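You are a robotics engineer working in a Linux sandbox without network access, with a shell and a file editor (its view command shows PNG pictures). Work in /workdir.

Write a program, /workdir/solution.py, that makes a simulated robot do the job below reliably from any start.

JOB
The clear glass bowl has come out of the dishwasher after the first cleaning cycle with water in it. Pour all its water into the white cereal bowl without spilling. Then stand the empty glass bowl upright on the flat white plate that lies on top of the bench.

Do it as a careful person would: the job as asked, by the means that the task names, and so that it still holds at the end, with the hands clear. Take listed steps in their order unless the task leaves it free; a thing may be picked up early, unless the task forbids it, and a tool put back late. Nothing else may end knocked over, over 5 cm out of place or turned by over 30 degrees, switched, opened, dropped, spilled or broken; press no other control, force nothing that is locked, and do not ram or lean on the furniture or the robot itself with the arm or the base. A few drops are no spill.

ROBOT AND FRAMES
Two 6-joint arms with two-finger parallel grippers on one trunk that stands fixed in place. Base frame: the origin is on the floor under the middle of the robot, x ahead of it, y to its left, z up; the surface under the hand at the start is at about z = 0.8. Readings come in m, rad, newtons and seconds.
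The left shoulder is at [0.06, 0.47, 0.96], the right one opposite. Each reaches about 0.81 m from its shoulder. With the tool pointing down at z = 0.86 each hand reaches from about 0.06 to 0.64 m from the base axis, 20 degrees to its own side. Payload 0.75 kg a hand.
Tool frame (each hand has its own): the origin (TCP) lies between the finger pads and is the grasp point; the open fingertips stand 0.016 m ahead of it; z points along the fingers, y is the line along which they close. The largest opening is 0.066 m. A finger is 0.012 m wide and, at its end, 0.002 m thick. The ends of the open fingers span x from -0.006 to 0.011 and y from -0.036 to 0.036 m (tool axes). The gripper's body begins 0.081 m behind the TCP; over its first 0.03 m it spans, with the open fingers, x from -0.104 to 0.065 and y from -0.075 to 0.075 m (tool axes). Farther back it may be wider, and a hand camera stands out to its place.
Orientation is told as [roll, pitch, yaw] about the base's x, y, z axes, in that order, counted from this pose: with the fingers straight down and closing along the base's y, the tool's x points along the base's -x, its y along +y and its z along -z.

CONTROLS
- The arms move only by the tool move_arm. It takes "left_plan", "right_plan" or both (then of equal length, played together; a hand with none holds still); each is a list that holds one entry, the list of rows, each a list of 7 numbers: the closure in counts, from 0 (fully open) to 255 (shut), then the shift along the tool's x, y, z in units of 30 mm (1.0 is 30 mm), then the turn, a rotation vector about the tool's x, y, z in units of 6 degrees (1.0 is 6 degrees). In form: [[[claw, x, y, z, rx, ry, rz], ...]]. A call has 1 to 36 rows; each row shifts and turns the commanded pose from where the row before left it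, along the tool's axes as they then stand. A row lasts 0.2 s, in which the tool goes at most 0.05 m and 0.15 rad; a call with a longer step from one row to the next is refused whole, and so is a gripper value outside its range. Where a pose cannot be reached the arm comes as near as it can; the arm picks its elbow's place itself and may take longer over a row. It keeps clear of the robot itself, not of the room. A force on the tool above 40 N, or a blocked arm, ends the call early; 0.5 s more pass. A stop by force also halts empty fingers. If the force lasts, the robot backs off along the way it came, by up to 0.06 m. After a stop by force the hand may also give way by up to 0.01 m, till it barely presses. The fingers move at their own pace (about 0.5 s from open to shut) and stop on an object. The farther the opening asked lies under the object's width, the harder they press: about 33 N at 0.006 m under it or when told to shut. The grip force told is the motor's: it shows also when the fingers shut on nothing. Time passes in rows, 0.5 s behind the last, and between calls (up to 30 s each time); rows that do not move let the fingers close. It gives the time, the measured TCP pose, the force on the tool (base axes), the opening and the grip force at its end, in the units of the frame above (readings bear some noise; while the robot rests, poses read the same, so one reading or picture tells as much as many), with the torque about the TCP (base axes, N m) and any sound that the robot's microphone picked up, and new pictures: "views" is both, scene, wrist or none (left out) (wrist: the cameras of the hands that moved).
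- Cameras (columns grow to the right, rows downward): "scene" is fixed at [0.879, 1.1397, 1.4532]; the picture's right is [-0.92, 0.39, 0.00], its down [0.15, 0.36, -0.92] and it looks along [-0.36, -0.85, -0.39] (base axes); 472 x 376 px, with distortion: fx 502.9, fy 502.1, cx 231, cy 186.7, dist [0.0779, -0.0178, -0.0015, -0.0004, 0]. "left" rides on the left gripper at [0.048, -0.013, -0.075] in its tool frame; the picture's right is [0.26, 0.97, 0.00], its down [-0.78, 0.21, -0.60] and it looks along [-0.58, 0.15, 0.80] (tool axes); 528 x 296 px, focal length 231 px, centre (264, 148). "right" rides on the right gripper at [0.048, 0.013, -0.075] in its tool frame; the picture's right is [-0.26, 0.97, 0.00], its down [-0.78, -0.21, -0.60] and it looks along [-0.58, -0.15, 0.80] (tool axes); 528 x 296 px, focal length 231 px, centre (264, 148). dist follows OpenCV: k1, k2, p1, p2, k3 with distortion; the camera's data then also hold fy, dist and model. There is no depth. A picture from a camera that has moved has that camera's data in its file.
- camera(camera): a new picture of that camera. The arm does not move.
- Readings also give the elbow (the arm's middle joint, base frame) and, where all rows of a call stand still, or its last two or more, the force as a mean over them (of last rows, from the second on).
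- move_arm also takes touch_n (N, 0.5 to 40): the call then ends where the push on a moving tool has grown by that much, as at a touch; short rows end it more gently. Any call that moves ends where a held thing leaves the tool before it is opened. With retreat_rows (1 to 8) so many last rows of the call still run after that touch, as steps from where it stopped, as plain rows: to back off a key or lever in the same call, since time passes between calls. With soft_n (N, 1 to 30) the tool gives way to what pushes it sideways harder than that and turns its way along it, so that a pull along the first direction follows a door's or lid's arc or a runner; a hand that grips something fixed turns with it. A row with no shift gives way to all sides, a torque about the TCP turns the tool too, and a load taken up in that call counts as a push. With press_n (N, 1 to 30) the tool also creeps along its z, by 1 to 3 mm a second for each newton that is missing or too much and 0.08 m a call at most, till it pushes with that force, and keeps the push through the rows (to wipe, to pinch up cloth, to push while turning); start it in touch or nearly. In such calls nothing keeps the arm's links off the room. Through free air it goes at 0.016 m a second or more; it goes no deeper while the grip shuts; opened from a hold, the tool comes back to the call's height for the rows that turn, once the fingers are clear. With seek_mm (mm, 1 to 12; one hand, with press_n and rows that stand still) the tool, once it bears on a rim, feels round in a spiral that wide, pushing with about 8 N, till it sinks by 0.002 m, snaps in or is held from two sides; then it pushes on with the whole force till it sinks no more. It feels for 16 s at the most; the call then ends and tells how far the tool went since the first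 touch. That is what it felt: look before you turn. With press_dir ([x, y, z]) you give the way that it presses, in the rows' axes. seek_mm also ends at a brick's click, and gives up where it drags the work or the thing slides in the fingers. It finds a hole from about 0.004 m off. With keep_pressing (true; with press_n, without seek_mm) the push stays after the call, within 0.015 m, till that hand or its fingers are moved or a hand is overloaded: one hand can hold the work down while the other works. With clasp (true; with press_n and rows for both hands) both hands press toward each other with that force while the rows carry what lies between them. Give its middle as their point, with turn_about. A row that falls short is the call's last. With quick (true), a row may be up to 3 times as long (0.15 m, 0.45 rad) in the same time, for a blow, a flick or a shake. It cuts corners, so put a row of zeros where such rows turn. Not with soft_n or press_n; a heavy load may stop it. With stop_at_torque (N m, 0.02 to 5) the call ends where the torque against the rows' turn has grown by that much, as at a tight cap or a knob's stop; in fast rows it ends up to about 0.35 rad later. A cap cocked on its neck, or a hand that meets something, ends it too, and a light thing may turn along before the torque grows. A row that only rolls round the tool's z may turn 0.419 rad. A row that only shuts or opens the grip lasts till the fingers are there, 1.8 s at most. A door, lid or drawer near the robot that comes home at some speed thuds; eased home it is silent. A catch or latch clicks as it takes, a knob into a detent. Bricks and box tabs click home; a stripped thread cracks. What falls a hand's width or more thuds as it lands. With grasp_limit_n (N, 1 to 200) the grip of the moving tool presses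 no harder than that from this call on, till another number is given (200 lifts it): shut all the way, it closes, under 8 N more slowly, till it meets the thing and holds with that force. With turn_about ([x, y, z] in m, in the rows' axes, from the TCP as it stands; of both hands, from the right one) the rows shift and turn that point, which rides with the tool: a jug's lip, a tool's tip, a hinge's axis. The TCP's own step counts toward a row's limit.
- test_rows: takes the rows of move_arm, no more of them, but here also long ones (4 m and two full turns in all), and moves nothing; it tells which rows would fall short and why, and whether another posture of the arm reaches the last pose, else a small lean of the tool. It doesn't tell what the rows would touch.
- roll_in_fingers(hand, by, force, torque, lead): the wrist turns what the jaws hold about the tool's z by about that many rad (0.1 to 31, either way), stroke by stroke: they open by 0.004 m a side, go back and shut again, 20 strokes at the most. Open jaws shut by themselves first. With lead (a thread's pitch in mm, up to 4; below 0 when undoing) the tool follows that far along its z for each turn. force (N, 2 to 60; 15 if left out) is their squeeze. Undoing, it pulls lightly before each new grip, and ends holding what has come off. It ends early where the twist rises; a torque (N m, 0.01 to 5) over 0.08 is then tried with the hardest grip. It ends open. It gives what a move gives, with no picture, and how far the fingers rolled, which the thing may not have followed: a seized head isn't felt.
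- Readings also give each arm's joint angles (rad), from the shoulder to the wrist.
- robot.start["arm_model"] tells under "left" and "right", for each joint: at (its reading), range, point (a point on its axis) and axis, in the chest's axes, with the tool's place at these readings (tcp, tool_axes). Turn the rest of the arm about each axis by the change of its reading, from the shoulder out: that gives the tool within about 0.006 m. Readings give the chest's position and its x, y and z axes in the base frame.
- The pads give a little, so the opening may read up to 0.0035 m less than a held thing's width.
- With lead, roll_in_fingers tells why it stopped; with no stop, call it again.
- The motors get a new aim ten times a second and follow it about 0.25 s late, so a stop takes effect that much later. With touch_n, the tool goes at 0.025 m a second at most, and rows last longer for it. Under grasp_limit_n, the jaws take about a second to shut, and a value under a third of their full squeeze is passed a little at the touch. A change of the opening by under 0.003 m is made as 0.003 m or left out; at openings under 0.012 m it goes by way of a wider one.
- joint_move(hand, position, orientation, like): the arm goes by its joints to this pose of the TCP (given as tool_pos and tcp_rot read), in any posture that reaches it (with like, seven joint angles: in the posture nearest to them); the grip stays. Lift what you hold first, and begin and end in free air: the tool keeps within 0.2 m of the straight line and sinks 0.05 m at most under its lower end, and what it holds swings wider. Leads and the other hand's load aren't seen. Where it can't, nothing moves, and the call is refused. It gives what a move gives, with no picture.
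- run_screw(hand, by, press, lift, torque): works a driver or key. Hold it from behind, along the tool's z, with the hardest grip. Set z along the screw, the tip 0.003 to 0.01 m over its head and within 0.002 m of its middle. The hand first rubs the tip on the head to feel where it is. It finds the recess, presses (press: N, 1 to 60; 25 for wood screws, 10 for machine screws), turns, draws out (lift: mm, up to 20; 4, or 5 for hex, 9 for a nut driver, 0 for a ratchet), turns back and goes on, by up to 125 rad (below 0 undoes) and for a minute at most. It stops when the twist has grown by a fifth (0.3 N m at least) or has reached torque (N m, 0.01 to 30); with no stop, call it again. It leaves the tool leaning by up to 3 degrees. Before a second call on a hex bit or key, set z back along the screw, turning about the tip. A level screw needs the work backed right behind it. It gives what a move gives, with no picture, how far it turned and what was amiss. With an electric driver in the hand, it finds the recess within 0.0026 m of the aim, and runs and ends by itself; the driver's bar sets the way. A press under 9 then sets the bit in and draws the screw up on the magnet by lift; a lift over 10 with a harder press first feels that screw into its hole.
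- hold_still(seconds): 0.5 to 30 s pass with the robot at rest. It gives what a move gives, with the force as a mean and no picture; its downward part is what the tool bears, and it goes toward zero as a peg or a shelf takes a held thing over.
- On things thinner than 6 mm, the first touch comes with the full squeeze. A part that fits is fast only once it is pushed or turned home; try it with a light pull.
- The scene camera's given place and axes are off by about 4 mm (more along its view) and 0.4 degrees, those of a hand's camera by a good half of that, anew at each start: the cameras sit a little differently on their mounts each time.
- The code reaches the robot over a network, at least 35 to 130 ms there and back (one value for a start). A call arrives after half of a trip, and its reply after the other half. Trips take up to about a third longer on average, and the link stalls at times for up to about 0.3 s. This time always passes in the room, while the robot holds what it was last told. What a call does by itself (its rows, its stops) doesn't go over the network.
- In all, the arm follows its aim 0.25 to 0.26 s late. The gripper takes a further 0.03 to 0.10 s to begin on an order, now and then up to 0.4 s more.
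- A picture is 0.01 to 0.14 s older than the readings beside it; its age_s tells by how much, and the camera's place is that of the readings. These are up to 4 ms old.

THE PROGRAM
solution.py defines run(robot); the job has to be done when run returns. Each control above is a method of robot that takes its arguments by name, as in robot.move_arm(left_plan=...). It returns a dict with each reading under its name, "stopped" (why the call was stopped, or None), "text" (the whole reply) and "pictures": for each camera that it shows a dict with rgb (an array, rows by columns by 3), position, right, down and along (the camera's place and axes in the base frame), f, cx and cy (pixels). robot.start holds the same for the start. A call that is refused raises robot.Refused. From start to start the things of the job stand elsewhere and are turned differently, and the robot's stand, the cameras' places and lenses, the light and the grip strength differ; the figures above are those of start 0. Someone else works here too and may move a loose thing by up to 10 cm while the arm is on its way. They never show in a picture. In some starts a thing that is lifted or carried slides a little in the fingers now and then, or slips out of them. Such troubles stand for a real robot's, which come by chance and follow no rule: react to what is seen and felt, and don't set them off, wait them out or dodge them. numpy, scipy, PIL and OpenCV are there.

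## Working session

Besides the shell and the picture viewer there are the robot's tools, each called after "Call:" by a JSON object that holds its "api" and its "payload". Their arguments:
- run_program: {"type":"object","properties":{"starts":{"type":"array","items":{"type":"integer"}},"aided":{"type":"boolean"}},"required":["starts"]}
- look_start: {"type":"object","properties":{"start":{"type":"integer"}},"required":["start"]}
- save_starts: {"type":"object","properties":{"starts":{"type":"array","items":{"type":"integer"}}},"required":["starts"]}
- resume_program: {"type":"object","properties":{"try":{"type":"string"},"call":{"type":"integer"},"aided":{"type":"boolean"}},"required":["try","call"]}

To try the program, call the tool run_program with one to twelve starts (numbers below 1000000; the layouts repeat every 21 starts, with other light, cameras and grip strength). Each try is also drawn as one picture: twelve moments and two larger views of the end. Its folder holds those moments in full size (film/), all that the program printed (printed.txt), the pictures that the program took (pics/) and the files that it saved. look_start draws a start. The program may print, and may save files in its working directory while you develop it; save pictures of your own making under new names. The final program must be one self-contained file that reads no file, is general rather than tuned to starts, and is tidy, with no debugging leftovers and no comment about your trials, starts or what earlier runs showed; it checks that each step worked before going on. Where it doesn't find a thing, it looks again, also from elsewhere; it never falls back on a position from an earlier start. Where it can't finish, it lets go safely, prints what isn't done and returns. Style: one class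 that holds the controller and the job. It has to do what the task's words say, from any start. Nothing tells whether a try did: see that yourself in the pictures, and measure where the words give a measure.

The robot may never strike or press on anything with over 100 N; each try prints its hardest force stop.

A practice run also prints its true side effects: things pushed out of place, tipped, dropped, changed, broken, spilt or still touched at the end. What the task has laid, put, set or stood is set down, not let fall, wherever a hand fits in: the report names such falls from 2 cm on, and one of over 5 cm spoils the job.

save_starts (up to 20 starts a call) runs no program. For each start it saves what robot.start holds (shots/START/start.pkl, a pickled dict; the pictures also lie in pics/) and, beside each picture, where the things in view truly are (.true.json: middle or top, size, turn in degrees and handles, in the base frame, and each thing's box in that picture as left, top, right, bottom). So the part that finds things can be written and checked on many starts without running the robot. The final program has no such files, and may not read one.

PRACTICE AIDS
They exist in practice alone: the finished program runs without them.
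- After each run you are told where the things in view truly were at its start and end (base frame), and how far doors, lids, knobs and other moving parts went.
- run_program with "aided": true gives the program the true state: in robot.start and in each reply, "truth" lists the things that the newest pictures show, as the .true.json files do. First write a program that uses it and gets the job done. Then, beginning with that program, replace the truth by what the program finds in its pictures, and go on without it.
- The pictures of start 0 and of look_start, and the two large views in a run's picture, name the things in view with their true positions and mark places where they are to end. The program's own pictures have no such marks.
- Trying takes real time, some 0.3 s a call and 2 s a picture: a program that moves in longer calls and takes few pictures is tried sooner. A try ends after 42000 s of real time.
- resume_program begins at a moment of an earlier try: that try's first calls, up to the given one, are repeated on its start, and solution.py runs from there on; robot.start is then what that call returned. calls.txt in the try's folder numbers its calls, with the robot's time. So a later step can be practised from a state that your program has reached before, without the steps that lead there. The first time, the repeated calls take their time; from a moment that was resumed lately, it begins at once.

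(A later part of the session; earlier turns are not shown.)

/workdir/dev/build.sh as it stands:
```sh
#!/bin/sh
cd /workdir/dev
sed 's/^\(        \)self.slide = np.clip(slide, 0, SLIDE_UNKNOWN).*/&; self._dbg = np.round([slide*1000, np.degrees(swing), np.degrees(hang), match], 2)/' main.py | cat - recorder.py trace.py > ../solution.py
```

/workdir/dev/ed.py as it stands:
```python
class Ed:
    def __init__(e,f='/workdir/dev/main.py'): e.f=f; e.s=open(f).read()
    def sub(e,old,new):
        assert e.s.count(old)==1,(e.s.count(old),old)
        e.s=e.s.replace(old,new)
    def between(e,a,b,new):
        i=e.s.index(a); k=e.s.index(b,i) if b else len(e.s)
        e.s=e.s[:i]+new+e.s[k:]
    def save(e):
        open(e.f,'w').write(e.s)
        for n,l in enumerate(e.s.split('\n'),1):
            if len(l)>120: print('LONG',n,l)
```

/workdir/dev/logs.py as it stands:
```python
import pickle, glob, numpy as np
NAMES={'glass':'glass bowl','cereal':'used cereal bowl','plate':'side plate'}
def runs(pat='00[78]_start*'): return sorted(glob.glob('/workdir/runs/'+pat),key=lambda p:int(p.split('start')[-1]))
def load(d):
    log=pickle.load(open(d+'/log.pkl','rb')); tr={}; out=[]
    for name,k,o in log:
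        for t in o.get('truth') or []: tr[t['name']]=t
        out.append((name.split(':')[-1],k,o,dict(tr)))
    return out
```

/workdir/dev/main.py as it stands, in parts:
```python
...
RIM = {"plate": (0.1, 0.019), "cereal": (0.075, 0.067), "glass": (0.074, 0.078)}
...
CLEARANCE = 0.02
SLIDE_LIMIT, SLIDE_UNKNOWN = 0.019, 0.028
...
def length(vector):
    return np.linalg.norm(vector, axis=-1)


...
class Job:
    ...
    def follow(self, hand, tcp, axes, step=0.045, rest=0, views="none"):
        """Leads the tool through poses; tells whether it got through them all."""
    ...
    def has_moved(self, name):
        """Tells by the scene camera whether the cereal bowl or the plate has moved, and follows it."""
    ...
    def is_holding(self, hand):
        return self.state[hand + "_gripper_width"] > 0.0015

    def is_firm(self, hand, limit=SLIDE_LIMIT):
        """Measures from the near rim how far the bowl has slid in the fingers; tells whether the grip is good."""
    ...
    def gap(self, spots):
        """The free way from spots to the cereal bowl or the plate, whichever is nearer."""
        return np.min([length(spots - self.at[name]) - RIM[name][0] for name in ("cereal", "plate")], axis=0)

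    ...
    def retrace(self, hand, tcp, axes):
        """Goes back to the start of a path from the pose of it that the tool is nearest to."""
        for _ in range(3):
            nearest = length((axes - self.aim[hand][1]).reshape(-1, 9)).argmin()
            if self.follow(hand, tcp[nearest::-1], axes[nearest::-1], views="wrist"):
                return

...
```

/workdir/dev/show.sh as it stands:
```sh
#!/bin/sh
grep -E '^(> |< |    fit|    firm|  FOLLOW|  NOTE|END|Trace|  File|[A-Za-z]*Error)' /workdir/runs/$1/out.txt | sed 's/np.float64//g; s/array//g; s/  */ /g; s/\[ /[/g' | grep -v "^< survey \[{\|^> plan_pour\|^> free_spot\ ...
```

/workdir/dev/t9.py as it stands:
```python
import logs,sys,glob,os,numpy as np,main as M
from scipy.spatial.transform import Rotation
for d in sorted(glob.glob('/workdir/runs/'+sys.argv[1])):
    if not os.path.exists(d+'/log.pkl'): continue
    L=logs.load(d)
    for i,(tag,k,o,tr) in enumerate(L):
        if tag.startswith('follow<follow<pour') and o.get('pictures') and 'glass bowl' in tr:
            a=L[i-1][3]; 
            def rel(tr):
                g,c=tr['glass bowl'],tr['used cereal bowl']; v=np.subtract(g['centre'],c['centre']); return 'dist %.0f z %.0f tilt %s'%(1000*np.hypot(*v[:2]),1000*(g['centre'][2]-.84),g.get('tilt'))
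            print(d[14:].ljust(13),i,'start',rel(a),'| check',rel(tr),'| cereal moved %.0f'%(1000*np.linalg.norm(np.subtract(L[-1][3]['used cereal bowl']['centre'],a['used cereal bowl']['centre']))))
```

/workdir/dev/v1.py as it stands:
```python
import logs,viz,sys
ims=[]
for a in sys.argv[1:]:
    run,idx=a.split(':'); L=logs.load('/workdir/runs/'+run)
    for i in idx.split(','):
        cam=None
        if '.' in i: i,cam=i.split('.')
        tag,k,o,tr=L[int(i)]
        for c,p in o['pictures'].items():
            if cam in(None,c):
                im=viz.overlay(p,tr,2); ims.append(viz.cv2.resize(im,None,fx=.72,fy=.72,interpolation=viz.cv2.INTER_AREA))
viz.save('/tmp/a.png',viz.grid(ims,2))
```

```bash
cd /workdir/dev; for r in 025_start13 028_start16 028_start18 025_start7 028_start8; do echo $r; ./show.sh $r 175 130 | grep -E "firm|FOLLOW|< pour" | cut -c1-150; done
```

```text
025_start13
 firm 16 left True slide 9 [9.05 0.9 0.01 0.58] w 0.0053 33.0 droop [-4. 4. -32.] ctr [0.478, 0.078, 0.857] tilt 5 tool [-4. 57. 16.]
 firm 17 left True slide 0 [-1.16 -13.91 3.01 0.46] w 0.0224 0.7 droop [0. 1. -18.] ctr [0.387, 0.122, 0.849] tilt 19 tool [11. 38. 42.]
 firm 18 left True slide 19 [18.91 4.57 -1.97 0.47] w 0.0053 32.9 droop [-0. -2. -18.] ctr [0.419, 0.186, 0.935] tilt 25 tool [3. 60. 25.]
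< pour True
 firm 21 left True slide 17 [17.05 0.08 -0.92 0.56] w 0.0046 33.2 droop [-2. 1. -1.] ctr [0.395, 0.133, 0.883] tilt 4 tool [2. 56. 25.]
 firm 36 right True slide 3 [2.59 7.59 0.06 0.57] w 0.0053 33.3 droop [-3. -6. -31.] ctr [0.394, 0.081, 0.85] tilt 2 tool [0. -62. 23.]
 firm 37 right True slide 2 [1.95 2.13 0.69 0.63] w 0.0049 33.0 droop [-2. 2. -10.] ctr [0.427, -0.286, 0.903] tilt 6 tool [-9. -64. 12.]
028_start16
 firm 16 left False slide 21 [21.04 -0.76 0.11 0.49] w 0.004 23.8 droop [-5. 5. -33.] ctr [0.462, 0.057, 0.854] tilt 9 tool [-14. 63. 21.]
 firm 27 left True slide 14 [13.98 -4.43 -0.43 0.59] w 0.0046 23.6 droop [-4. 6. -32.] ctr [0.455, 0.057, 0.859] tilt 11 tool [-17. 63. 17.]
 firm 28 left True slide 13 [13.47 -3.69 -0.03 0.62] w 0.0046 23.8 droop [-1. 0. -22.] ctr [0.377, 0.087, 0.887] tilt 12 tool [-16. 62. 16.]
 firm 29 left True slide 14 [13.65 -2. -0. 0.65] w 0.0046 23.8 droop [1. -2. -19.] ctr [0.417, 0.149, 0.944] tilt 20 tool [-5. 67. 28.]
< pour True
 firm 32 left True slide 13 [13.27 -2.93 0.01 0.64] w 0.0046 23.8 droop [-1. 2. 0.] ctr [0.377, 0.089, 0.911] tilt 12 tool [-16. 62. 16.]
 firm 47 right True slide 0 [-0.05 4.28 3.8 0.42] w 0.0036 23.8 droop [-5. -5. -26.] ctr [0.407, 0.008, 0.852] tilt 4 tool [12. -59. 22.]
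 firm 48 right True slide 0 [-4.28 9.2 -0.03 0.44] w 0.0036 23.8 droop [-4. 1. -1.] ctr [0.498, -0.198, 0.896] tilt 3 tool [8. -62. 16.]
028_start18
 firm 16 left True slide 12 [12.04 -2.49 1.81 0.63] w 0.0037 32.9 droop [-3. 7. -33.] ctr [0.404, -0.018, 0.85] tilt 5 tool [-1. 64. 22.]
 firm 17 left False slide 20 [19.86 -2.17 0.01 0.57] w 0.0045 34.6 droop [-1. 2. -24.] ctr [0.352, 0.017, 0.875] tilt 8 tool [-3. 68. 26.]
< pour False
 firm 28 left True slide 10 [9.52 -4.38 0.04 0.64] w 0.0037 33.2 droop [-2. 7. -28.] ctr [0.35, 0.025, 0.857] tilt 5 tool [-5. 64. 18.]
 firm 29 left True slide 16 [16.33 -6. 0.49 0.62] w 0.0037 32.6 droop [-1. 4. -25.] ctr [0.35, 0.02, 0.866] tilt 4 tool [-2. 65. 26.]
 firm 30 left True slide 17 [17.47 -4.99 -0. 0.62] w 0.0037 33.0 droop [-2. 1. -19.] ctr [0.306, 0.122, 0.943] tilt 28 tool [1. 66. 28.]
< pour True
 firm 33 left True slide 17 [17.24 -5.75 0.79 0.62] w 0.0035 32.7 droop [0. 3. -1.] ctr [0.35, 0.015, 0.895] tilt 6 tool [-4. 64. 26.]
 firm 48 right True slide 0 [0.17 1.84 -0. 0.57] w 0.0053 33.4 droop [-5. -5. -18.] ctr [0.392, -0.113, 0.866] tilt 1 tool [3. -60. 19.]
 firm 49 right True slide 0 [-1.6 1.04 2.37 0.52] w 0.0053 33.4 droop [-4. 1. -1.] ctr [0.444, -0.348, 0.896] tilt 3 tool [2. -65. 16.]
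025_start7
 firm 16 left True slide 8 [8.39 -0.35 2.42 0.63] w 0.0036 33.0 droop [-5. 4. -34.] ctr [0.56, 0.084, 0.847] tilt 5 tool [17. 63. 24.]
 firm 17 left False slide 28 [21.84 2.05 -7.06 0.21] w 0.0037 33.1 droop [2. -1. -20.] ctr [0.457, 0.127, 0.842] tilt 3 tool [20. 65. 58.]
< pour False
 firm 28 left True slide 6 [6.22 -1.64 3.12 0.65] w 0.0036 32.9 droop [-5. 6. -28.] ctr [0.445, 0.136, 0.85] tilt 3 tool [16. 65. 25.]
 firm 29 left True slide 6 [6.41 -1.57 2.74 0.65] w 0.0036 32.6 droop [-2. 3. -23.] ctr [0.443, 0.126, 0.862] tilt 3 tool [17. 65. 25.]
 firm 30 left True slide 8 [7.89 -4.55 0.72 0.61] w 0.0036 33.1 droop [-1. 1. -18.] ctr [0.374, 0.202, 0.941] tilt 34 tool [11. 62. 20.]
< pour True
 firm 33 left True slide 12 [12.13 -0.62 -0.01 0.64] w 0.0035 32.6 droop [-1. 2. -4.] ctr [0.445, 0.126, 0.876] tilt 3 tool [18. 64. 29.]
 firm 48 right True slide 5 [4.88 2.98 0.4 0.61] w 0.004 33.0 droop [-6. -6. -35.] ctr [0.453, 0.055, 0.848] tilt 3 tool [1. -61. 19.]
 firm 49 right True slide 6 [6.45 5.26 0.01 0.65] w 0.004 33.3 droop [-7. -0. -17.] ctr [0.47, -0.204, 0.896] tilt 3 tool [1. -62. 17.]
028_start8
 firm 16 left True slide 7 [6.69 -2.47 3.25 0.67] w 0.0041 25.0 droop [-4. 5. -31.] ctr [0.431, 0.065, 0.844] tilt 3 tool [15. 60. 23.]
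 firm 17 left False slide 28 [29.55 -18.02 0.02 0.51] w 0.0046 25.1 droop [-1. -1. -19.] ctr [0.352, 0.162, 0.867] tilt 7 tool [15. 62. 27.]
< pour False
 firm 28 left True slide 6 [6.28 -0.05 -0.08 0.57] w 0.0048 24.8 droop [-3. 5. -24.] ctr [0.346, 0.163, 0.858] tilt 4 tool [11. 60. 20.]
 firm 29 left True slide 6 [6.14 -0.33 -0.27 0.6 ] w 0.0048 25.2 droop [-3. 3. -16.] ctr [0.352, 0.16, 0.871] tilt 3 tool [10. 60. 20.]
 firm 30 left True slide 10 [9.95 -2.88 -0.09 0.58] w 0.0048 25.2 droop [-0. -1. -16.] ctr [0.38, 0.214, 0.945] tilt 31 tool [7. 59. 16.]
< pour True
 firm 33 left True slide 9 [8.9 -3.09 -0.09 0.6 ] w 0.0048 25.0 droop [-1. 3. 3.] ctr [0.354, 0.161, 0.89] tilt 1 tool [11. 61. 20.]
 firm 48 right False slide 1 [1.24 14.71 -0. 0.52] w 0.005 24.8 droop [-5. -4. -23.] ctr [0.404, -0.012, 0.859] tilt 4 tool [9. -61. 20.]
 firm 57 right True slide 9 [8.62 9.07 -1.46 0.58] w 0.0041 24.9 droop [-5. -4. -27.] ctr [0.414, -0.009, 0.859] tilt 5 tool [6. -61. 20.]
 firm 58 right False slide 3 [3.44 21.02 0.03 0.62] w 0.0036 24.6 droop [-5. -1. -11.] ctr [0.443, -0.287, 0.887] tilt 4 tool [10. -65. 27.]
```

```bash
cd /workdir/dev; cp main.py main_028.py; python3 t4.py | cut -c1-200 | sed 's/array//g; s/np.float64//g; s/  */ /g' | sed 's/\[(\[.*\])\] pour/pour/' > /tmp/before.txt; python3 - <<'EOF'
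from ed import Ed
e=Ed()
e.sub('''WALL = [''','''BERTH = {"plate": (0.125, 0.019), "cereal": (0.115, 0.075)}
WALL = [''')
e.sub('''# The bench and the things on it, in metres. Rims and the glass bowl's wall are given as (radius, height).
''','''# The bench and the things on it, in metres. Rims, the berths that the carried glass bowl gives the other things
# and its wall are given as (radius, height).
''')
e.sub('''        for name in ("cereal", "plate"):
            floor = np.maximum(floor, RIM[name][1] * (length(under - self.at[name]) < RIM[name][0] + 0.015))
        need, index = (floor + CLEARANCE + self.sag - points[..., 2]).max(1), np.arange(len(spots))
''','''        for name, (radius, height) in BERTH.items():
            floor = np.maximum(floor, height * (length(under - self.at[name]) < radius))
        need, index = (floor + self.clearance + self.sag - points[..., 2]).max(1), np.arange(len(spots))
''')
e.sub('''CLEARANCE = 0.02
''','')
e.sub('''        self.yaw, self.slide, self.sag = 0.0, 0.0, 0.02
''','''        self.yaw, self.slide, self.sag, self.clearance = 0.0, 0.0, 0.02, CLEARANCE
''')
e.sub('''SLIDE_LIMIT, SLIDE_UNKNOWN''','''CLEARANCE = 0.02
SLIDE_LIMIT, SLIDE_UNKNOWN''')
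e.sub('''[0.1, 0.05, 0.02, 0.008, 0.0]''','''[0.115, 0.05, 0.02, 0.008, 0.0]''')
e.sub('''        return self.is_holding(hand) and self.slide < limit and max(abs(swing), hang) < 0.25
''','''        pinched = self.is_holding(hand) and self.state[hand + "_gripper_width"] < 0.008
        return pinched and self.slide < limit and max(abs(swing), hang) < 0.25
''')
e.sub('''self.gap(here) > 0.085''','''self.gap(here) > 0.105''')
e.sub('''        poured = (self.follow(hand, *begin, views="both")
                  and self.is_firm(hand, SLIDE_LIMIT + 0.004) and not self.has_moved("cereal")
                  and self.follow(hand, *finish, rest=3))
        self.retrace(hand, *path)
''','''        ready = self.follow(hand, *begin, views="both") and self.is_firm(hand, SLIDE_LIMIT + 0.004)
        nudged = self.has_moved("cereal")
        poured = ready and not nudged and self.follow(hand, *finish, rest=3)
        self.retrace(hand, *path)
        self.clearance = self.clearance + 0.02 if nudged else CLEARANCE
''')
e.save()
EOF
python3 t4.py | cut -c1-200 | sed 's/array//g; s/np.float64//g; s/  */ /g' | sed 's/\[(\[.*\])\] pour/pour/' > /tmp/after.txt; paste -d'\n' /tmp/before.txt /tmp/after.txt | cut -c1-150
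```

```text
0 pour 64 [59. 59. 0.] h [0.44 0.005] [(86.0), (88.0)] reach 96.0 [1.92 0.05 0.04] 0.2900000000000001 [0.118 0.148]
0 pour 63 [59. 59. 0.] h [0.425 0.035] [(86.0), (82.0)] reach 96.0 [1.91 0.05 0.05] 0.2900000000000001 [0.11 0.135]
1 pour 46 [14. 44. 75.] h [ 0.395 -0.1 ] [(53.0), (99.0)] reach 74.0 [1.85 0.05 0.03] 0.2750000000000001 [ 0.087 -0.023]
1 pour 61 [ 4. 34. 75.] h [ 0.395 -0.1 ] [(53.0), (99.0)] reach 74.0 [2. 0.05 0.04] 0.2750000000000001 [ 0.053 -0.035]
2 pour 62 [86. 86. 0.] h [0.35 0.095] [(100.0), (77.0)] reach 108.0 [1.81 0.05 0.03] 0.23000000000000004 [0.097 0.167]
2 pour 61 [86. 86. 0.] h [0.35 0.08] [(102.0), (83.0)] reach 108.0 [1.94 0.05 0.03] 0.23000000000000004 [0.096 0.152]
3 pour 67 [69. 69. 0.] h [0.425 0.05 ] [(87.0), (77.0)] reach 88.0 [1.84 0.05 0.05] 0.2850000000000001 [0.107 0.154]
3 pour 55 [69. 69. 0.] h [0.41 0.065] [(92.0), (74.0)] reach 88.0 [2.09 0.06 0.04] 0.2850000000000001 [0.102 0.14 ]
4 pour 51 [16. 46. 45.] h [ 0.335 -0.115] [(67.0), (105.0)] reach 87.0 [2.14 0.06 0.04] 0.22500000000000003 [ 0.098 -0.0
4 pour 55 [36. 36. 0.] h [ 0.335 -0.115] [(67.0), (105.0)] reach 87.0 [1.91 0.06 0.04] 0.22500000000000003 [0.029 0.017
5 pour 64 [68. 68. 0.] h [ 0.35 -0.01] [(88.0), (93.0)] reach 79.0 [1.97 0.05 0.04] 0.22500000000000003 [0.084 0.11 ]
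5 pour 51 [68. 68. 0.] h [0.335 0.005] [(93.0), (88.0)] reach 79.0 [2. 0.05 0.04] 0.22500000000000003 [0.078 0.096]
6 pour 52 [15. 45. 60.] h [ 0.44 -0.055] [(66.0), (88.0)] reach 81.0 [1.89 0.04 0.03] 0.3250000000000001 [0.094 0.0
6 pour 42 [15. 45. 60.] h [ 0.44 -0.055] [(66.0), (88.0)] reach 81.0 [1.97 0.05 0.04] 0.3250000000000001 [ 0.09 -0
7 pour 52 [66. 81. 0.] h [0.455 0.035] [(83.0), (72.0)] reach 77.0 [1.33 0.04 0.03] 0.33500000000000013 [0.058 0.127]
7 pour 50 [56. 86. 15.] h [0.455 0.035] [(83.0), (72.0)] reach 77.0 [2.04 0.05 0.04] 0.33500000000000013 [0.067 0.107]
8 pour 80 [70. 70. 0.] h [ 0.41 -0.04] [(83.0), (86.0)] reach 87.0 [1.32 0.04 0.03] 0.2700000000000001 [0.108 0.163]
8 pour 68 [70. 70. 0.] h [0.38 0.11] [(102.0), (51.0)] reach 87.0 [2.16 0.06 0.05] 0.2700000000000001 [0.103 0.149]
9 pour 64 [47. 47. 0.] h [0.35 0.02] [(92.0), (85.0)] reach 82.0 [1.37 0.04 0.03] 0.23000000000000004 [0.11 0.084]
9 pour 63 [47. 47. 0.] h [ 0.35 -0.025] [(81.0), (91.0)] reach 82.0 [1.9 0.05 0.04] 0.23000000000000004 [0.1 0.07
10 pour 50 [25. 55. 45.] h [ 0.365 -0.115] [(54.0), (105.0)] reach 67.0 [1.41 0.04 0.03] 0.23500000000000004 [ 0.074 -
10 pour 49 [15. 45. 60.] h [ 0.35 -0.085] [(78.0), (102.0)] reach 67.0 [2.01 0.04 0.03] 0.23500000000000004 [ 0.085 -
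11 pour 51 [47. 62. 0.] h [ 0.41 -0.01] [(84.0), (82.0)] reach 34.0 [1.49 0.04 0.03] 0.2950000000000001 [0.069 0.065]
11 pour 50 [37. 52. 15.] h [ 0.41 -0.025] [(87.0), (88.0)] reach 34.0 [1.56 0.04 0.03] 0.2950000000000001 [0.071 0.043]
12 pour 56 [24. 39. 30.] h [ 0.35 -0.085] [(78.0), (102.0)] reach 79.0 [1.38 0.04 0.03] 0.23000000000000004 [ 0.051 -
12 pour 63 [ 4. 34. 60.] h [ 0.35 -0.085] [(78.0), (102.0)] reach 79.0 [1.52 0.04 0.02] 0.23000000000000004 [ 0.071 -
13 pour 55 [67. 67. 0.] h [0.395 0.095] [(95.0), (57.0)] reach 87.0 [1.75 0.05 0.05] 0.2750000000000001 [0.121 0.136]
13 pour 53 [57. 57. 15.] h [ 0.41 -0.07] [(70.0), (91.0)] reach 87.0 [1.52 0.04 0.04] 0.2750000000000001 [0.131 0.116]
14 pour 87 [78. 78. 0.] h [0.44 0.065] [(86.0), (57.0)] reach 93.0 [2.16 0.05 0.04] 0.3200000000000001 [0.087 0.211]
14 pour 75 [78. 78. 0.] h [0.44 0.065] [(86.0), (57.0)] reach 93.0 [1.47 0.04 0.03] 0.3200000000000001 [0.083 0.197]
16 pour 58 [40. 55. 30.] h [0.41 0.035] [(87.0), (82.0)] reach 83.0 [1.99 0.05 0.04] 0.2850000000000001 [0.113 0.068]
16 pour 81 [40. 70. 15.] h [0.395 0.02 ] [(88.0), (84.0)] reach 83.0 [1.4 0.04 0.03] 0.2850000000000001 [0.063 0.078]
18 pour 60 [19. 49. 75.] h [ 0.41 -0.085] [(57.0), (98.0)] reach 77.0 [1.99 0.06 0.05] 0.2800000000000001 [0.113 0.018]
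18 pour 44 [19. 49. 75.] h [ 0.41 -0.085] [(57.0), (98.0)] reach 77.0 [1.56 0.05 0.04] 0.2800000000000001 [0.115 0.003]
20 pour 35 [-9. 21. 75.] h [ 0.365 -0.145] [(24.0), (83.0)] reach -35.0 [2.04 0.05 0.03] 0.25000000000000006 [-0.013 -0.
20 pour 47 [-9. 21. 60.] h [ 0.365 -0.145] [(24.0), (83.0)] reach -35.0 [2.04 0.06 0.03] 0.25000000000000006 [-0.062 -0.
```

```bash
cd /workdir/dev; ./build.sh; python3 -c "import ast;ast.parse(open('../solution.py').read())"
```

```text
(no output)
```

Call:
{"api": "run_program", "payload": {"starts": [43,13,62,46,48,60,54,52,64,58,53,49], "aided": true}}

```text
start 43: the program ran to its end; ended at 101 s after 43 calls; force stops 0; side effects: none; picture: runs/029_start43/film.png
truly, at the start (base frame, m): glass bowl middle [0.372, -0.08, 0.84], turned 175.0 degrees; used cereal bowl middle [0.351, 0.141, 0.834], turned 162.0 degrees; side plate middle [0.394, -0.338, 0.81], turned 50.0 degrees; used mug middle [0.4, -0.568, 0.847], turned -90.0 degrees
truly, at the end (base frame, m): glass bowl middle [0.392, -0.327, 0.846], turned 68.0 degrees; used cereal bowl middle [0.351, 0.141, 0.834], turned 162.0 degrees; side plate middle [0.394, -0.338, 0.81], turned 50.0 degrees; used mug middle [0.4, -0.568, 0.847], turned -90.0 degrees
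truly, parts that move: left bench drawer slides from 0 (shut) to 420 (open) mm: 0 at the start, 0 to 0 on the way, 0 at the end; right bench drawer slides from 0 (shut) to 420 (open) mm: 0 at the start, 0 to 0 on the way, 0 at the end; kitchen scale tare button slides from 0 (shut) to 2 (open) mm: -0 at the start, -0 to -0 on the way, -0 at the end

start 13: the program ran to its end; ended at 106 s after 53 calls; force stops 0; side effects: none; picture: runs/029_start13/film.png
truly, at the start (base frame, m): glass bowl middle [0.486, 0.07, 0.84], turned 157.0 degrees; used cereal bowl middle [0.466, 0.298, 0.834], turned 174.0 degrees; side plate middle [0.429, -0.297, 0.81], turned -143.0 degrees
truly, at the end (base frame, m): glass bowl middle [0.426, -0.293, 0.846], turned 25.0 degrees; used cereal bowl middle [0.466, 0.298, 0.834], turned 174.0 degrees; side plate middle [0.429, -0.297, 0.81], turned -143.0 degrees; used mug middle [0.4, -0.518, 0.847], turned -90.0 degrees

start 62: the program ran to its end; ended at 141 s after 57 calls; force stops 0; side effects: none; picture: runs/029_start62/film.png
truly, at the start (base frame, m): glass bowl middle [0.43, -0.177, 0.84], turned -90.0 degrees; used cereal bowl middle [0.316, 0.045, 0.834], turned -105.0 degrees; side plate middle [0.462, -0.384, 0.81], turned -4.0 degrees; used mug middle [0.35, -0.568, 0.847], turned -90.0 degrees; measuring cup middle [0.574, 0.457, 0.828], turned -125.0 degrees
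truly, at the end (base frame, m): glass bowl middle [0.463, -0.405, 0.846], turned 153.0 degrees; used cereal bowl middle [0.316, 0.045, 0.834], turned -105.0 degrees; side plate middle [0.462, -0.384, 0.81], turned -4.0 degrees; used mug middle [0.35, -0.568, 0.847], turned -90.0 degrees
truly, parts that move: kitchen scale tare button slides from 0 (shut) to 2 (open) mm: -0 at the start, -0 to -0 on the way, -0 at the end

start 46: the program ran to its end; ended at 102 s after 46 calls; force stops 0; side effects: none; picture: runs/029_start46/film.png
truly, at the start (base frame, m): glass bowl middle [0.305, -0.104, 0.84], turned -164.0 degrees; used cereal bowl middle [0.399, 0.121, 0.834], turned -96.0 degrees; side plate middle [0.365, -0.358, 0.81], turned -57.0 degrees; measuring cup middle [0.574, 0.457, 0.828], turned -125.0 degrees; used mug middle [0.35, -0.568, 0.847], turned -90.0 degrees
truly, at the end (base frame, m): glass bowl middle [0.377, -0.355, 0.846], turned 73.0 degrees; used cereal bowl middle [0.399, 0.121, 0.834], turned -96.0 degrees; side plate middle [0.365, -0.358, 0.81], turned -57.0 degrees; used mug middle [0.35, -0.568, 0.847], turned -90.0 degrees
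truly, parts that move: right bench drawer slides from 0 (shut) to 420 (open) mm: 0 at the start, 0 to 0 on the way, 0 at the end; kitchen scale tare button slides from 0 (shut) to 2 (open) mm: -0 at the start, -0 to -0 on the way, -0 at the end

start 48: the program ran to its end; ended at 97 s after 42 calls; force stops 0; side effects: none; picture: runs/029_start48/film.png
truly, at the start (base frame, m): glass bowl middle [0.43, -0.017, 0.84], turned 76.0 degrees; used cereal bowl middle [0.463, 0.199, 0.834], turned 28.0 degrees; side plate middle [0.482, -0.268, 0.81], turned -158.0 degrees; used mug middle [0.45, -0.518, 0.847], turned -90.0 degrees
truly, at the end (base frame, m): glass bowl middle [0.483, -0.265, 0.846], turned -40.0 degrees; used cereal bowl middle [0.463, 0.199, 0.834], turned 28.0 degrees; side plate middle [0.482, -0.268, 0.81], turned -158.0 degrees; used mug middle [0.45, -0.518, 0.847], turned -90.0 degrees
truly, parts that move: left bench drawer slides from 0 (shut) to 420 (open) mm: 0 at the start, 0 to 0 on the way, 0 at the end; right bench drawer slides from 0 (shut) to 420 (open) mm: 0 at the start, 0 to 0 on the way, 0 at the end

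start 60: the program ran to its end; ended at 95 s after 43 calls; force stops 0; side effects: none; picture: runs/029_start60/film.png
truly, at the start (base frame, m): glass bowl middle [0.412, -0.026, 0.84], turned 149.0 degrees; used cereal bowl middle [0.391, 0.194, 0.834], turned -70.0 degrees; side plate middle [0.447, -0.346, 0.81], turned -118.0 degrees
truly, at the end (base frame, m): glass bowl middle [0.46, -0.345, 0.846], turned 25.0 degrees; used cereal bowl middle [0.391, 0.194, 0.834], turned -70.0 degrees; side plate middle [0.447, -0.346, 0.81], turned -118.0 degrees; used mug middle [0.4, -0.568, 0.847], turned -90.0 degrees
truly, parts that move: left bench drawer slides from 0 (shut) to 420 (open) mm: 0 at the start, 0 to 0 on the way, 0 at the end; right bench drawer slides from 0 (shut) to 420 (open) mm: 0 at the start, 0 to 0 on the way, 0 at the end; kitchen scale tare button slides from 0 (shut) to 2 (open) mm: -0 at the start, -0 to -0 on the way, -0 at the end

start 54: the program ran to its end; ended at 97 s after 42 calls; force stops 0; side effects: none; picture: runs/029_start54/film.png
truly, at the start (base frame, m): glass bowl middle [0.342, -0.05, 0.84], turned -90.0 degrees; used cereal bowl middle [0.401, 0.143, 0.834], turned -73.0 degrees; side plate middle [0.478, -0.288, 0.81], turned 80.0 degrees; used mug middle [0.35, -0.518, 0.847], turned -90.0 degrees
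truly, at the end (base frame, m): glass bowl middle [0.476, -0.296, 0.846], turned 141.0 degrees; used cereal bowl middle [0.401, 0.143, 0.834], turned -73.0 degrees; side plate middle [0.478, -0.288, 0.81], turned 80.0 degrees; used mug middle [0.35, -0.518, 0.847], turned -90.0 degrees
truly, parts that move: right bench drawer slides from 0 (shut) to 420 (open) mm: 0 at the start, 0 to 0 on the way, 0 at the end; kitchen scale tare button slides from 0 (shut) to 2 (open) mm: -0 at the start, -0 to -0 on the way, -0 at the end

start 52: the program ran to its end; ended at 159 s after 67 calls; force stops 0; side effects: none; picture: runs/029_start52/film.png
truly, at the start (base frame, m): glass bowl middle [0.333, -0.092, 0.84], turned -90.0 degrees; used cereal bowl middle [0.37, 0.148, 0.834], turned -124.0 degrees; side plate middle [0.457, -0.321, 0.81], turned 165.0 degrees
truly, at the end (base frame, m): glass bowl middle [0.446, -0.34, 0.846], turned 163.0 degrees; used cereal bowl middle [0.37, 0.148, 0.834], turned -124.0 degrees; side plate middle [0.457, -0.321, 0.81], turned 165.0 degrees; used mug middle [0.35, -0.568, 0.847], turned -90.0 degrees
truly, parts that move: kitchen scale tare button slides from 0 (shut) to 2 (open) mm: -0 at the start, -0 to -0 on the way, -0 at the end; right bench drawer slides from 0 (shut) to 420 (open) mm: 0 at the start, 0 to 0 on the way, 0 at the end; left bench drawer slides from 0 (shut) to 420 (open) mm: 0 at the start, 0 to 0 on the way, 0 at the end

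start 64: the program ran to its end; ended at 98 s after 44 calls; force stops 0; side effects: none; picture: runs/029_start64/film.png
truly, at the start (base frame, m): glass bowl middle [0.372, -0.08, 0.84], turned 175.0 degrees; used cereal bowl middle [0.351, 0.141, 0.834], turned 162.0 degrees; side plate middle [0.394, -0.338, 0.81], turned 50.0 degrees
truly, at the end (base frame, m): glass bowl middle [0.387, -0.336, 0.846], turned 70.0 degrees; used cereal bowl middle [0.351, 0.141, 0.834], turned 162.0 degrees; side plate middle [0.394, -0.338, 0.81], turned 50.0 degrees; used mug middle [0.4, -0.568, 0.847], turned -90.0 degrees
truly, parts that move: left bench drawer slides from 0 (shut) to 420 (open) mm: 0 at the start, 0 to 0 on the way, 0 at the end; right bench drawer slides from 0 (shut) to 420 (open) mm: 0 at the start, 0 to 0 on the way, 0 at the end; kitchen scale tare button slides from 0 (shut) to 2 (open) mm: -0 at the start, -0 to -0 on the way, -0 at the end

start 58: the program ran to its end; ended at 193 s after 117 calls; force stops 0; side effects: none; picture: runs/029_start58/film.png
truly, at the start (base frame, m): glass bowl middle [0.479, 0.038, 0.84], turned -177.0 degrees; used cereal bowl middle [0.482, 0.239, 0.834], turned 60.0 degrees; side plate middle [0.505, -0.2, 0.81], turned 114.0 degrees
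truly, at the end (base frame, m): glass bowl middle [0.494, -0.203, 0.846], turned 114.0 degrees; used cereal bowl middle [0.482, 0.239, 0.834], turned 60.0 degrees; side plate middle [0.505, -0.2, 0.81], turned 114.0 degrees; used mug middle [0.4, -0.518, 0.847], turned -90.0 degrees
truly, parts that move: left bench drawer slides from 0 (shut) to 420 (open) mm: 0 at the start, 0 to 0 on the way, 0 at the end; right bench drawer slides from 0 (shut) to 420 (open) mm: 0 at the start, 0 to 0 on the way, 0 at the end; kitchen scale tare button slides from 0 (shut) to 2 (open) mm: -0 at the start, -0 to -0 on the way, -0 at the end

start 53: the program ran to its end; ended at 116 s after 57 calls; force stops 4, the hardest at 40 N; side effects: none; picture: runs/029_start53/film.png
truly, at the start (base frame, m): glass bowl middle [0.579, 0.0, 0.84], turned -90.0 degrees; used cereal bowl middle [0.489, 0.191, 0.834], turned 2.0 degrees; side plate middle [0.527, -0.243, 0.81], turned 88.0 degrees; used mug middle [0.4, -0.468, 0.847], turned -90.0 degrees
truly, at the end (base frame, m): glass bowl middle [0.53, -0.251, 0.846], turned -176.0 degrees; used cereal bowl middle [0.489, 0.191, 0.834], turned 2.0 degrees; side plate middle [0.527, -0.243, 0.81], turned 88.0 degrees; used mug middle [0.4, -0.468, 0.847], turned -90.0 degrees
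truly, parts that move: spray bottle trigger turns from 0 (shut) to 20 (open) degrees: -0 at the start, -0 to -0 on the way, -0 at the end; kitchen scale tare button slides from 0 (shut) to 2 (open) mm: -0 at the start, -0 to -0 on the way, -0 at the end; right bench drawer slides from 0 (shut) to 420 (open) mm: 0 at the start, 0 to 0 on the way, 0 at the end

start 49: the program ran to its end; ended at 109 s after 54 calls; force stops 0; side effects: none; picture: runs/029_start49/film.png
truly, at the start (base frame, m): glass bowl middle [0.566, 0.076, 0.84], turned 95.0 degrees; used cereal bowl middle [0.444, 0.294, 0.834], turned -100.0 degrees; side plate middle [0.473, -0.204, 0.81], turned -81.0 degrees
truly, at the end (base frame, m): glass bowl middle [0.472, -0.202, 0.846], turned 7.0 degrees; used cereal bowl middle [0.444, 0.294, 0.834], turned -100.0 degrees; side plate middle [0.473, -0.204, 0.81], turned -81.0 degrees; used mug middle [0.45, -0.518, 0.847], turned -90.0 degrees
truly, parts that move: left bench drawer slides from 0 (shut) to 420 (open) mm: 0 at the start, 0 to 0 on the way, 0 at the end; right bench drawer slides from 0 (shut) to 420 (open) mm: 0 at the start, 0 to 0 on the way, 0 at the end; kitchen scale tare button slides from 0 (shut) to 2 (open) mm: -0 at the start, -0 to -0 on the way, -0 at the end
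```

```bash
cd /workdir/dev; cat ../runs/029_start*/printed.txt | head; python3 t9.py '029_start*'; ./show.sh 029_start58 150 200 | tail -n +11 | grep -v "glass 0.1 \|plan_pour\|free_spot\|scene cereal"
```

```text
029_start13   18 start dist 203 z 36 tilt 4 | check dist 120 z 129 tilt 28 | cereal moved 0
029_start43   18 start dist 162 z 29 tilt 6 | check dist 111 z 147 tilt 34 | cereal moved 0
029_start46   18 start dist 193 z 29 tilt 2 | check dist 118 z 143 tilt 30 | cereal moved 0
029_start48   18 start dist 178 z 25 tilt 3 | check dist 117 z 132 tilt 32 | cereal moved 0
029_start49   29 start dist 188 z 30 tilt 1 | check dist 117 z 123 tilt 33 | cereal moved 0
029_start52   41 start dist 207 z 40 tilt 3 | check dist 125 z 149 tilt 28 | cereal moved 0
029_start53   32 start dist 193 z 62 tilt 4 | check dist 112 z 140 tilt 31 | cereal moved 0
029_start54   18 start dist 194 z 28 tilt 2 | check dist 120 z 127 tilt 30 | cereal moved 0
029_start58   92 start dist 209 z 65 tilt 10 | check dist 118 z 120 tilt 21 | cereal moved 0
029_start60   18 start dist 200 z 29 tilt 4 | check dist 114 z 126 tilt 28 | cereal moved 0
029_start62   32 start dist 192 z 77 tilt 2 | check dist 113 z 140 tilt 29 | cereal moved 0
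029_start64   17 start dist 173 z 19 tilt 8 | check dist 121 z 138 tilt 38 | cereal moved 0
> take left 0.87 t 15.1
 fit 10 wrist glass 0.12 [0.466 0.056] 0.47 move [36. 26.] err [-13. 18.]
 fit 11 wrist glass 0.12 [0.464 0.041] 0.42 move [-2. -15.] err [-15. 3.]
 fit 12 wrist glass 0.016 [0.457 0.051] 0.26 move [-7. 10.] err [-22. 13.]
 fit 13 wrist glass 0.016 [0.456 0.062] 0.29 move [-1. 11.] err [-23. 24.]
 firm 16 left False slide 24 [24.17 0.71 -4.12 0.58] w 0.0046 33.0 droop [-4. 6. -33.] ctr [0.466, 0.05, 0.86] tilt 13 tool [-19. 65. 20.]
> set_down left t 26.4
< take False
> take left 0.87 t 31.7
 fit 21 wrist glass 0.12 [0.465 0.055] 0.44 move [9. -6.] err [-7. 16.]
 fit 22 wrist glass 0.016 [0.457 0.057] 0.28 move [-8. 2.] err [-15. 18.]
 fit 23 wrist glass 0.016 [0.45 0.062] 0.26 move [-7. 5.] err [-22. 23.]
 firm 26 left False slide 24 [24.08 0.83 -3.49 0.59] w 0.0046 33.1 droop [-4. 6. -32.] ctr [0.46, 0.05, 0.862] tilt 14 tool [-19. 65. 19.]
> set_down left t 40.7
< take False
> take left 0.87 t 46.1
 fit 31 wrist glass 0.12 [0.459 0.056] 0.44 move [9. -6.] err [-7. 18.]
 fit 32 wrist glass 0.016 [0.448 0.057] 0.28 move [-12. 0.] err [-18. 19.]
 fit 33 wrist glass 0.016 [0.447 0.06 ] 0.25 move [-1. 3.] err [-19. 22.]
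 firm 36 left False slide 19 [19.37 -0.04 0.01 0.64] w 0.0046 32.8 droop [-3. 5. -32.] ctr [0.456, 0.049, 0.861] tilt 11 tool [-16. 64. 19.]
> set_down left t 54.9
< take False
> take left 0.87 t 60.2
 fit 41 wrist glass 0.12 [0.445 0.057] 0.41 move [-1. -3.] err [-17. 16.]
 fit 42 wrist glass 0.016 [0.433 0.059] 0.22 move [-12. 2.] err [-29. 18.]
 fit 43 wrist glass 0.016 [0.438 0.062] 0.26 move [5. 3.] err [-24. 21.]
 firm 46 left False slide 21 [21.12 -0.77 -0.02 0.64] w 0.0042 33.3 droop [-3. 6. -32.] ctr [0.449, 0.055, 0.861] tilt 11 tool [-16. 64. 20.]
> set_down left t 69.0
< take False
> take left 0.87 t 74.4
 fit 51 wrist glass 0.12 [0.447 0.063] 0.42 move [9. 0.] err [-10. 21.]
 fit 52 wrist glass 0.016 [0.434 0.063] 0.24 move [-13. 0.] err [-23. 21.]
 fit 53 wrist glass 0.016 [0.433 0.061] 0.27 move [-1. -1.] err [-24. 19.]
 firm 57 left False slide 19 [19.06 -0.27 -0. 0.64] w 0.0042 33.5 droop [-2. 6. -33.] ctr [0.441, 0.056, 0.855] tilt 10 tool [-14. 63. 19.]
> set_down left t 84.3
< take False
> take left 0.87 t 89.6
 fit 62 wrist glass 0.12 [0.432 0.056] 0.36 move [-1. -5.] err [-18. 11.]
 fit 63 wrist glass 0.016 [0.423 0.062] 0.23 move [-9. 6.] err [-27. 17.]
 fit 64 wrist glass 0.016 [0.424 0.067] 0.28 move [1. 4.] err [-26. 22.]
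 firm 68 left False slide 19 [19.04 0. -0. 0.64] w 0.0057 32.9 droop [-2. 6. -31.] ctr [0.433, 0.06, 0.859] tilt 12 tool [-16. 64. 16.]
> set_down left t 99.2
< take False
> take left 0.87 t 104.5
 fit 73 wrist glass 0.12 [0.422 0.058] 0.34 move [-2. -9.] err [-19. 9.]
 fit 74 wrist glass 0.016 [0.422 0.06 ] 0.25 move [0. 3.] err [-19. 11.]
 fit 75 wrist glass 0.016 [0.418 0.065] 0.23 move [-5. 5.] err [-23. 16.]
 firm 79 left False slide 19 [19.28 3.55 -4.66 0.56] w 0.0049 33.1 droop [-2. 7. -32.] ctr [0.426, 0.059, 0.859] tilt 14 tool [-17. 62. 14.]
> set_down left t 114.4
< take False
> take left 0.87 t 119.6
 fit 84 wrist glass 0.12 [0.422 0.068] 0.35 move [5. 2.] err [-13. 14.]
 fit 85 wrist glass 0.016 [0.407 0.069] 0.23 move [-15. 2.] err [-28. 15.]
 fit 86 wrist glass 0.016 [0.409 0.071] 0.24 move [1. 2.] err [-26. 17.]
 firm 90 left True slide 19 [18.89 -3.65 2.65 0.58] w 0.0053 32.8 droop [-1. 6. -33.] ctr [0.415, 0.071, 0.858] tilt 11 tool [-11. 63. 15.]
< take True
> pour left [0.87 0.87 0. ] t 129.3
> carry left [0.354 0.08 ] 0.87 t 129.3
 firm 91 left True slide 18 [18. -0.53 3.63 0.6 ] w 0.0053 33.3 droop [2. 1. -23.] ctr [0.361, 0.069, 0.905] tilt 10 tool [-9. 63. 16.]
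 firm 92 left True slide 17 [17.28 -3.06 0.03 0.61] w 0.0053 33.1 droop [4. -1. -22.] ctr [0.414, 0.143, 0.96] tilt 21 tool [3. 68. 28.]
< pour True
 firm 95 left True slide 18 [18.13 0.03 -0. 0.57] w 0.0046 32.8 droop [2. 2. -3.] ctr [0.359, 0.073, 0.926] tilt 10 tool [-6. 63. 15.]
> carry left [0.38 0.02] 0.487 t 149.2
> set_down left t 150.8
 fit 100 wrist glass 0.12 [0.38 0.018] 0.39 move [0. -2.] err [-12. 11.]
< has_water False
> measure right plate t 158.2
 fit 102 wrist plate 0.12 [0.504 -0.19 ] 0.87 move [14. 15.] err [-1. 10.]
 fit 103 scene plate 0.04 [0.504 -0.239] 0.64 move [-1. -49.] err [-1. -39.]
< measure ('plate', ([0.498, -0.202]), ([-7., -2.])) ('cereal', ([0.478, 0.227]), ([-4., -12.])) ('glass', ([0.38 , 0.018]), ([-12., 11.]))
> take right 0.99 t 163.8
 fit 104 wrist glass 0.12 [0.381 0.007] 0.42 move [1. -11.] err [-11. -0.]
 fit 105 wrist glass 0.016 [0.383 0.01 ] 0.39 move [2. 4.] err [-9. 3.]
 fit 106 wrist glass 0.016 [0.386 0.005] 0.36 move [3. -5.] err [-6. -2.]
 firm 110 right True slide 6 [6.13 -2.49 -0.01 0.58] w 0.0049 32.4 droop [-4. -5. -24.] ctr [0.386, 0.001, 0.857] tilt 1 tool [8. -59. 19.]
< take True
> carry right [0.498 -0.202] -0.761 t 177.7
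 fit 111 scene plate 0.11 [0.504 -0.239] 0.86 move [1. 0.] err [-1. -39.]
 firm 111 right True slide 8 [8.28 -0.26 -0.02 0.57] w 0.0049 33.5 droop [-5. 0. -1.] ctr [0.49, -0.204, 0.903] tilt 3 tool [7. -62. 15.]
> set_down right t 182.5
 fit 115 wrist glass 0.12 [0.498 -0.203] 0.5 move [-0. -1.] err [4. -0.]
 fit 116 scene plate 0.11 [0.504 -0.236] 0.78 move [-0. 3.] err [-1. -36.]
END t 192.8 calls 118
```

```bash
cd /workdir/dev; ./show.sh 029_start52 150 200 | tail -n +11 | grep -v "glass 0.1 \|plan_pour\|free_spot\|scene cereal"
```

```text
> take left 0.063 t 15.4
 fit 10 wrist glass 0.12 [0.392 -0.161] 0.39 move [42. -61.] err [59. -69.]
 fit 12 wrist glass 0.12 [0.324 -0.099] 0.37 move [-68. 62.] err [-9. -7.]
 fit 13 wrist glass 0.12 [0.335 -0.098] 0.3 move [-57. 62.] err [2. -6.]
> survey glass t 30.6
< survey ('plate', ([0.465, -0.34 ]), ([8., -19.])) ('cereal', ([0.367, 0.147]), ([-3., -1.])) ('glass', ([0.33, -0.08]), ([-3., 12.]))
 fit 29 wrist glass 0.12 [0.338 -0.093] 0.49 move [8. -13.] err [5. -1.]
< take False
> take left 0.063 t 68.2
 fit 32 wrist glass 0.12 [0.384 -0.163] 0.34 move [46. -70.] err [51. -71.]
 fit 33 wrist glass 0.12 [0.333 -0.067] 0.5 move [-6. 26.] err [-0. 25.]
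 fit 34 wrist glass 0.016 [0.336 -0.072] 0.33 move [3. -5.] err [3. 20.]
 fit 35 wrist glass 0.016 [0.336 -0.071] 0.31 move [-0. 1.] err [3. 21.]
 firm 39 left True slide 17 [17.3 0.01 -5.45 0.61] w 0.0043 33.1 droop [-2. 7. -33.] ctr [0.328, -0.076, 0.851] tilt 3 tool [-7. 52. 18.]
< take True
> pour left [0.063 0.586 1.309] t 88.7
> carry left [0.329 -0.042] 0.063 t 88.7
 firm 40 left True slide 17 [16.87 0. -5.87 0.62] w 0.0043 33.0 droop [-1. 2. -25.] ctr [0.313, -0.051, 0.88] tilt 3 tool [-8. 51. 18.]
 firm 41 left True slide 20 [20.42 -0.02 -0. 0.63] w 0.0043 33.2 droop [-2. 4. -0.] ctr [0.249, 0.116, 0.989] tilt 28 tool [-4. 53. 24.]
< pour True
 firm 45 left True slide 17 [16.65 -0.17 -6.21 0.62] w 0.0043 32.6 droop [-1. 2. 1.] ctr [0.314, -0.051, 0.906] tilt 4 tool [-7. 51. 18.]
> carry left [0.335 -0.055] 0.09 t 114.1
> set_down left t 115.7
 fit 50 wrist glass 0.12 [0.321 -0.051] 0.43 move [-14. 4.] err [0. 19.]
< has_water False
> measure right plate t 123.1
 fit 52 wrist plate 0.12 [0.461 -0.32 ] 0.92 move [-4. 20.] err [4. 1.]
 fit 53 scene plate 0.04 [0.445 -0.355] 0.88 move [-16. -35.] err [-12. -34.]
< measure ('plate', ([0.455, -0.326]), ([-2., -5.])) ('cereal', ([0.367, 0.147]), ([-3., -1.])) ('glass', ([0.321, -0.051]), ([0., 19.]))
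> take right 1.014 t 129.3
 fit 54 wrist glass 0.12 [0.319 -0.069] 0.34 move [-3. -18.] err [-2. 1.]
 fit 55 wrist glass 0.016 [0.319 -0.074] 0.43 move [-0. -5.] err [-2. -4.]
 fit 56 wrist glass 0.016 [0.315 -0.071] 0.41 move [-4. 3.] err [-6. -1.]
 firm 60 right True slide 9 [9.19 -0.94 3.05 0.57] w 0.0036 32.8 droop [-3. -5. -18.] ctr [0.327, -0.079, 0.865] tilt 5 tool [20. -62. 18.]
< take True
> carry right [0.455 -0.326] -0.829 t 144.3
 fit 61 scene plate 0.11 [0.446 -0.351] 0.84 move [1. 3.] err [-11. -30.]
 firm 61 right True slide 12 [12.35 2.87 0.07 0.6 ] w 0.0036 32.9 droop [-5. 0. -2.] ctr [0.439, -0.342, 0.886] tilt 4 tool [26. -62. 29.]
> set_down right t 149.4
 fit 65 wrist glass 0.12 [0.451 -0.342] 0.5 move [-4. -16.] err [5. -2.]
 fit 66 scene plate 0.11 [0.446 -0.351] 0.81 move [1. 4.] err [-11. -30.]
END t 159.4 calls 68
```

```bash
cd /workdir/dev; python3 v1.py 029_start58:11,13,16 029_start52:10,12,32,33,35
```

```text
(no output)
```

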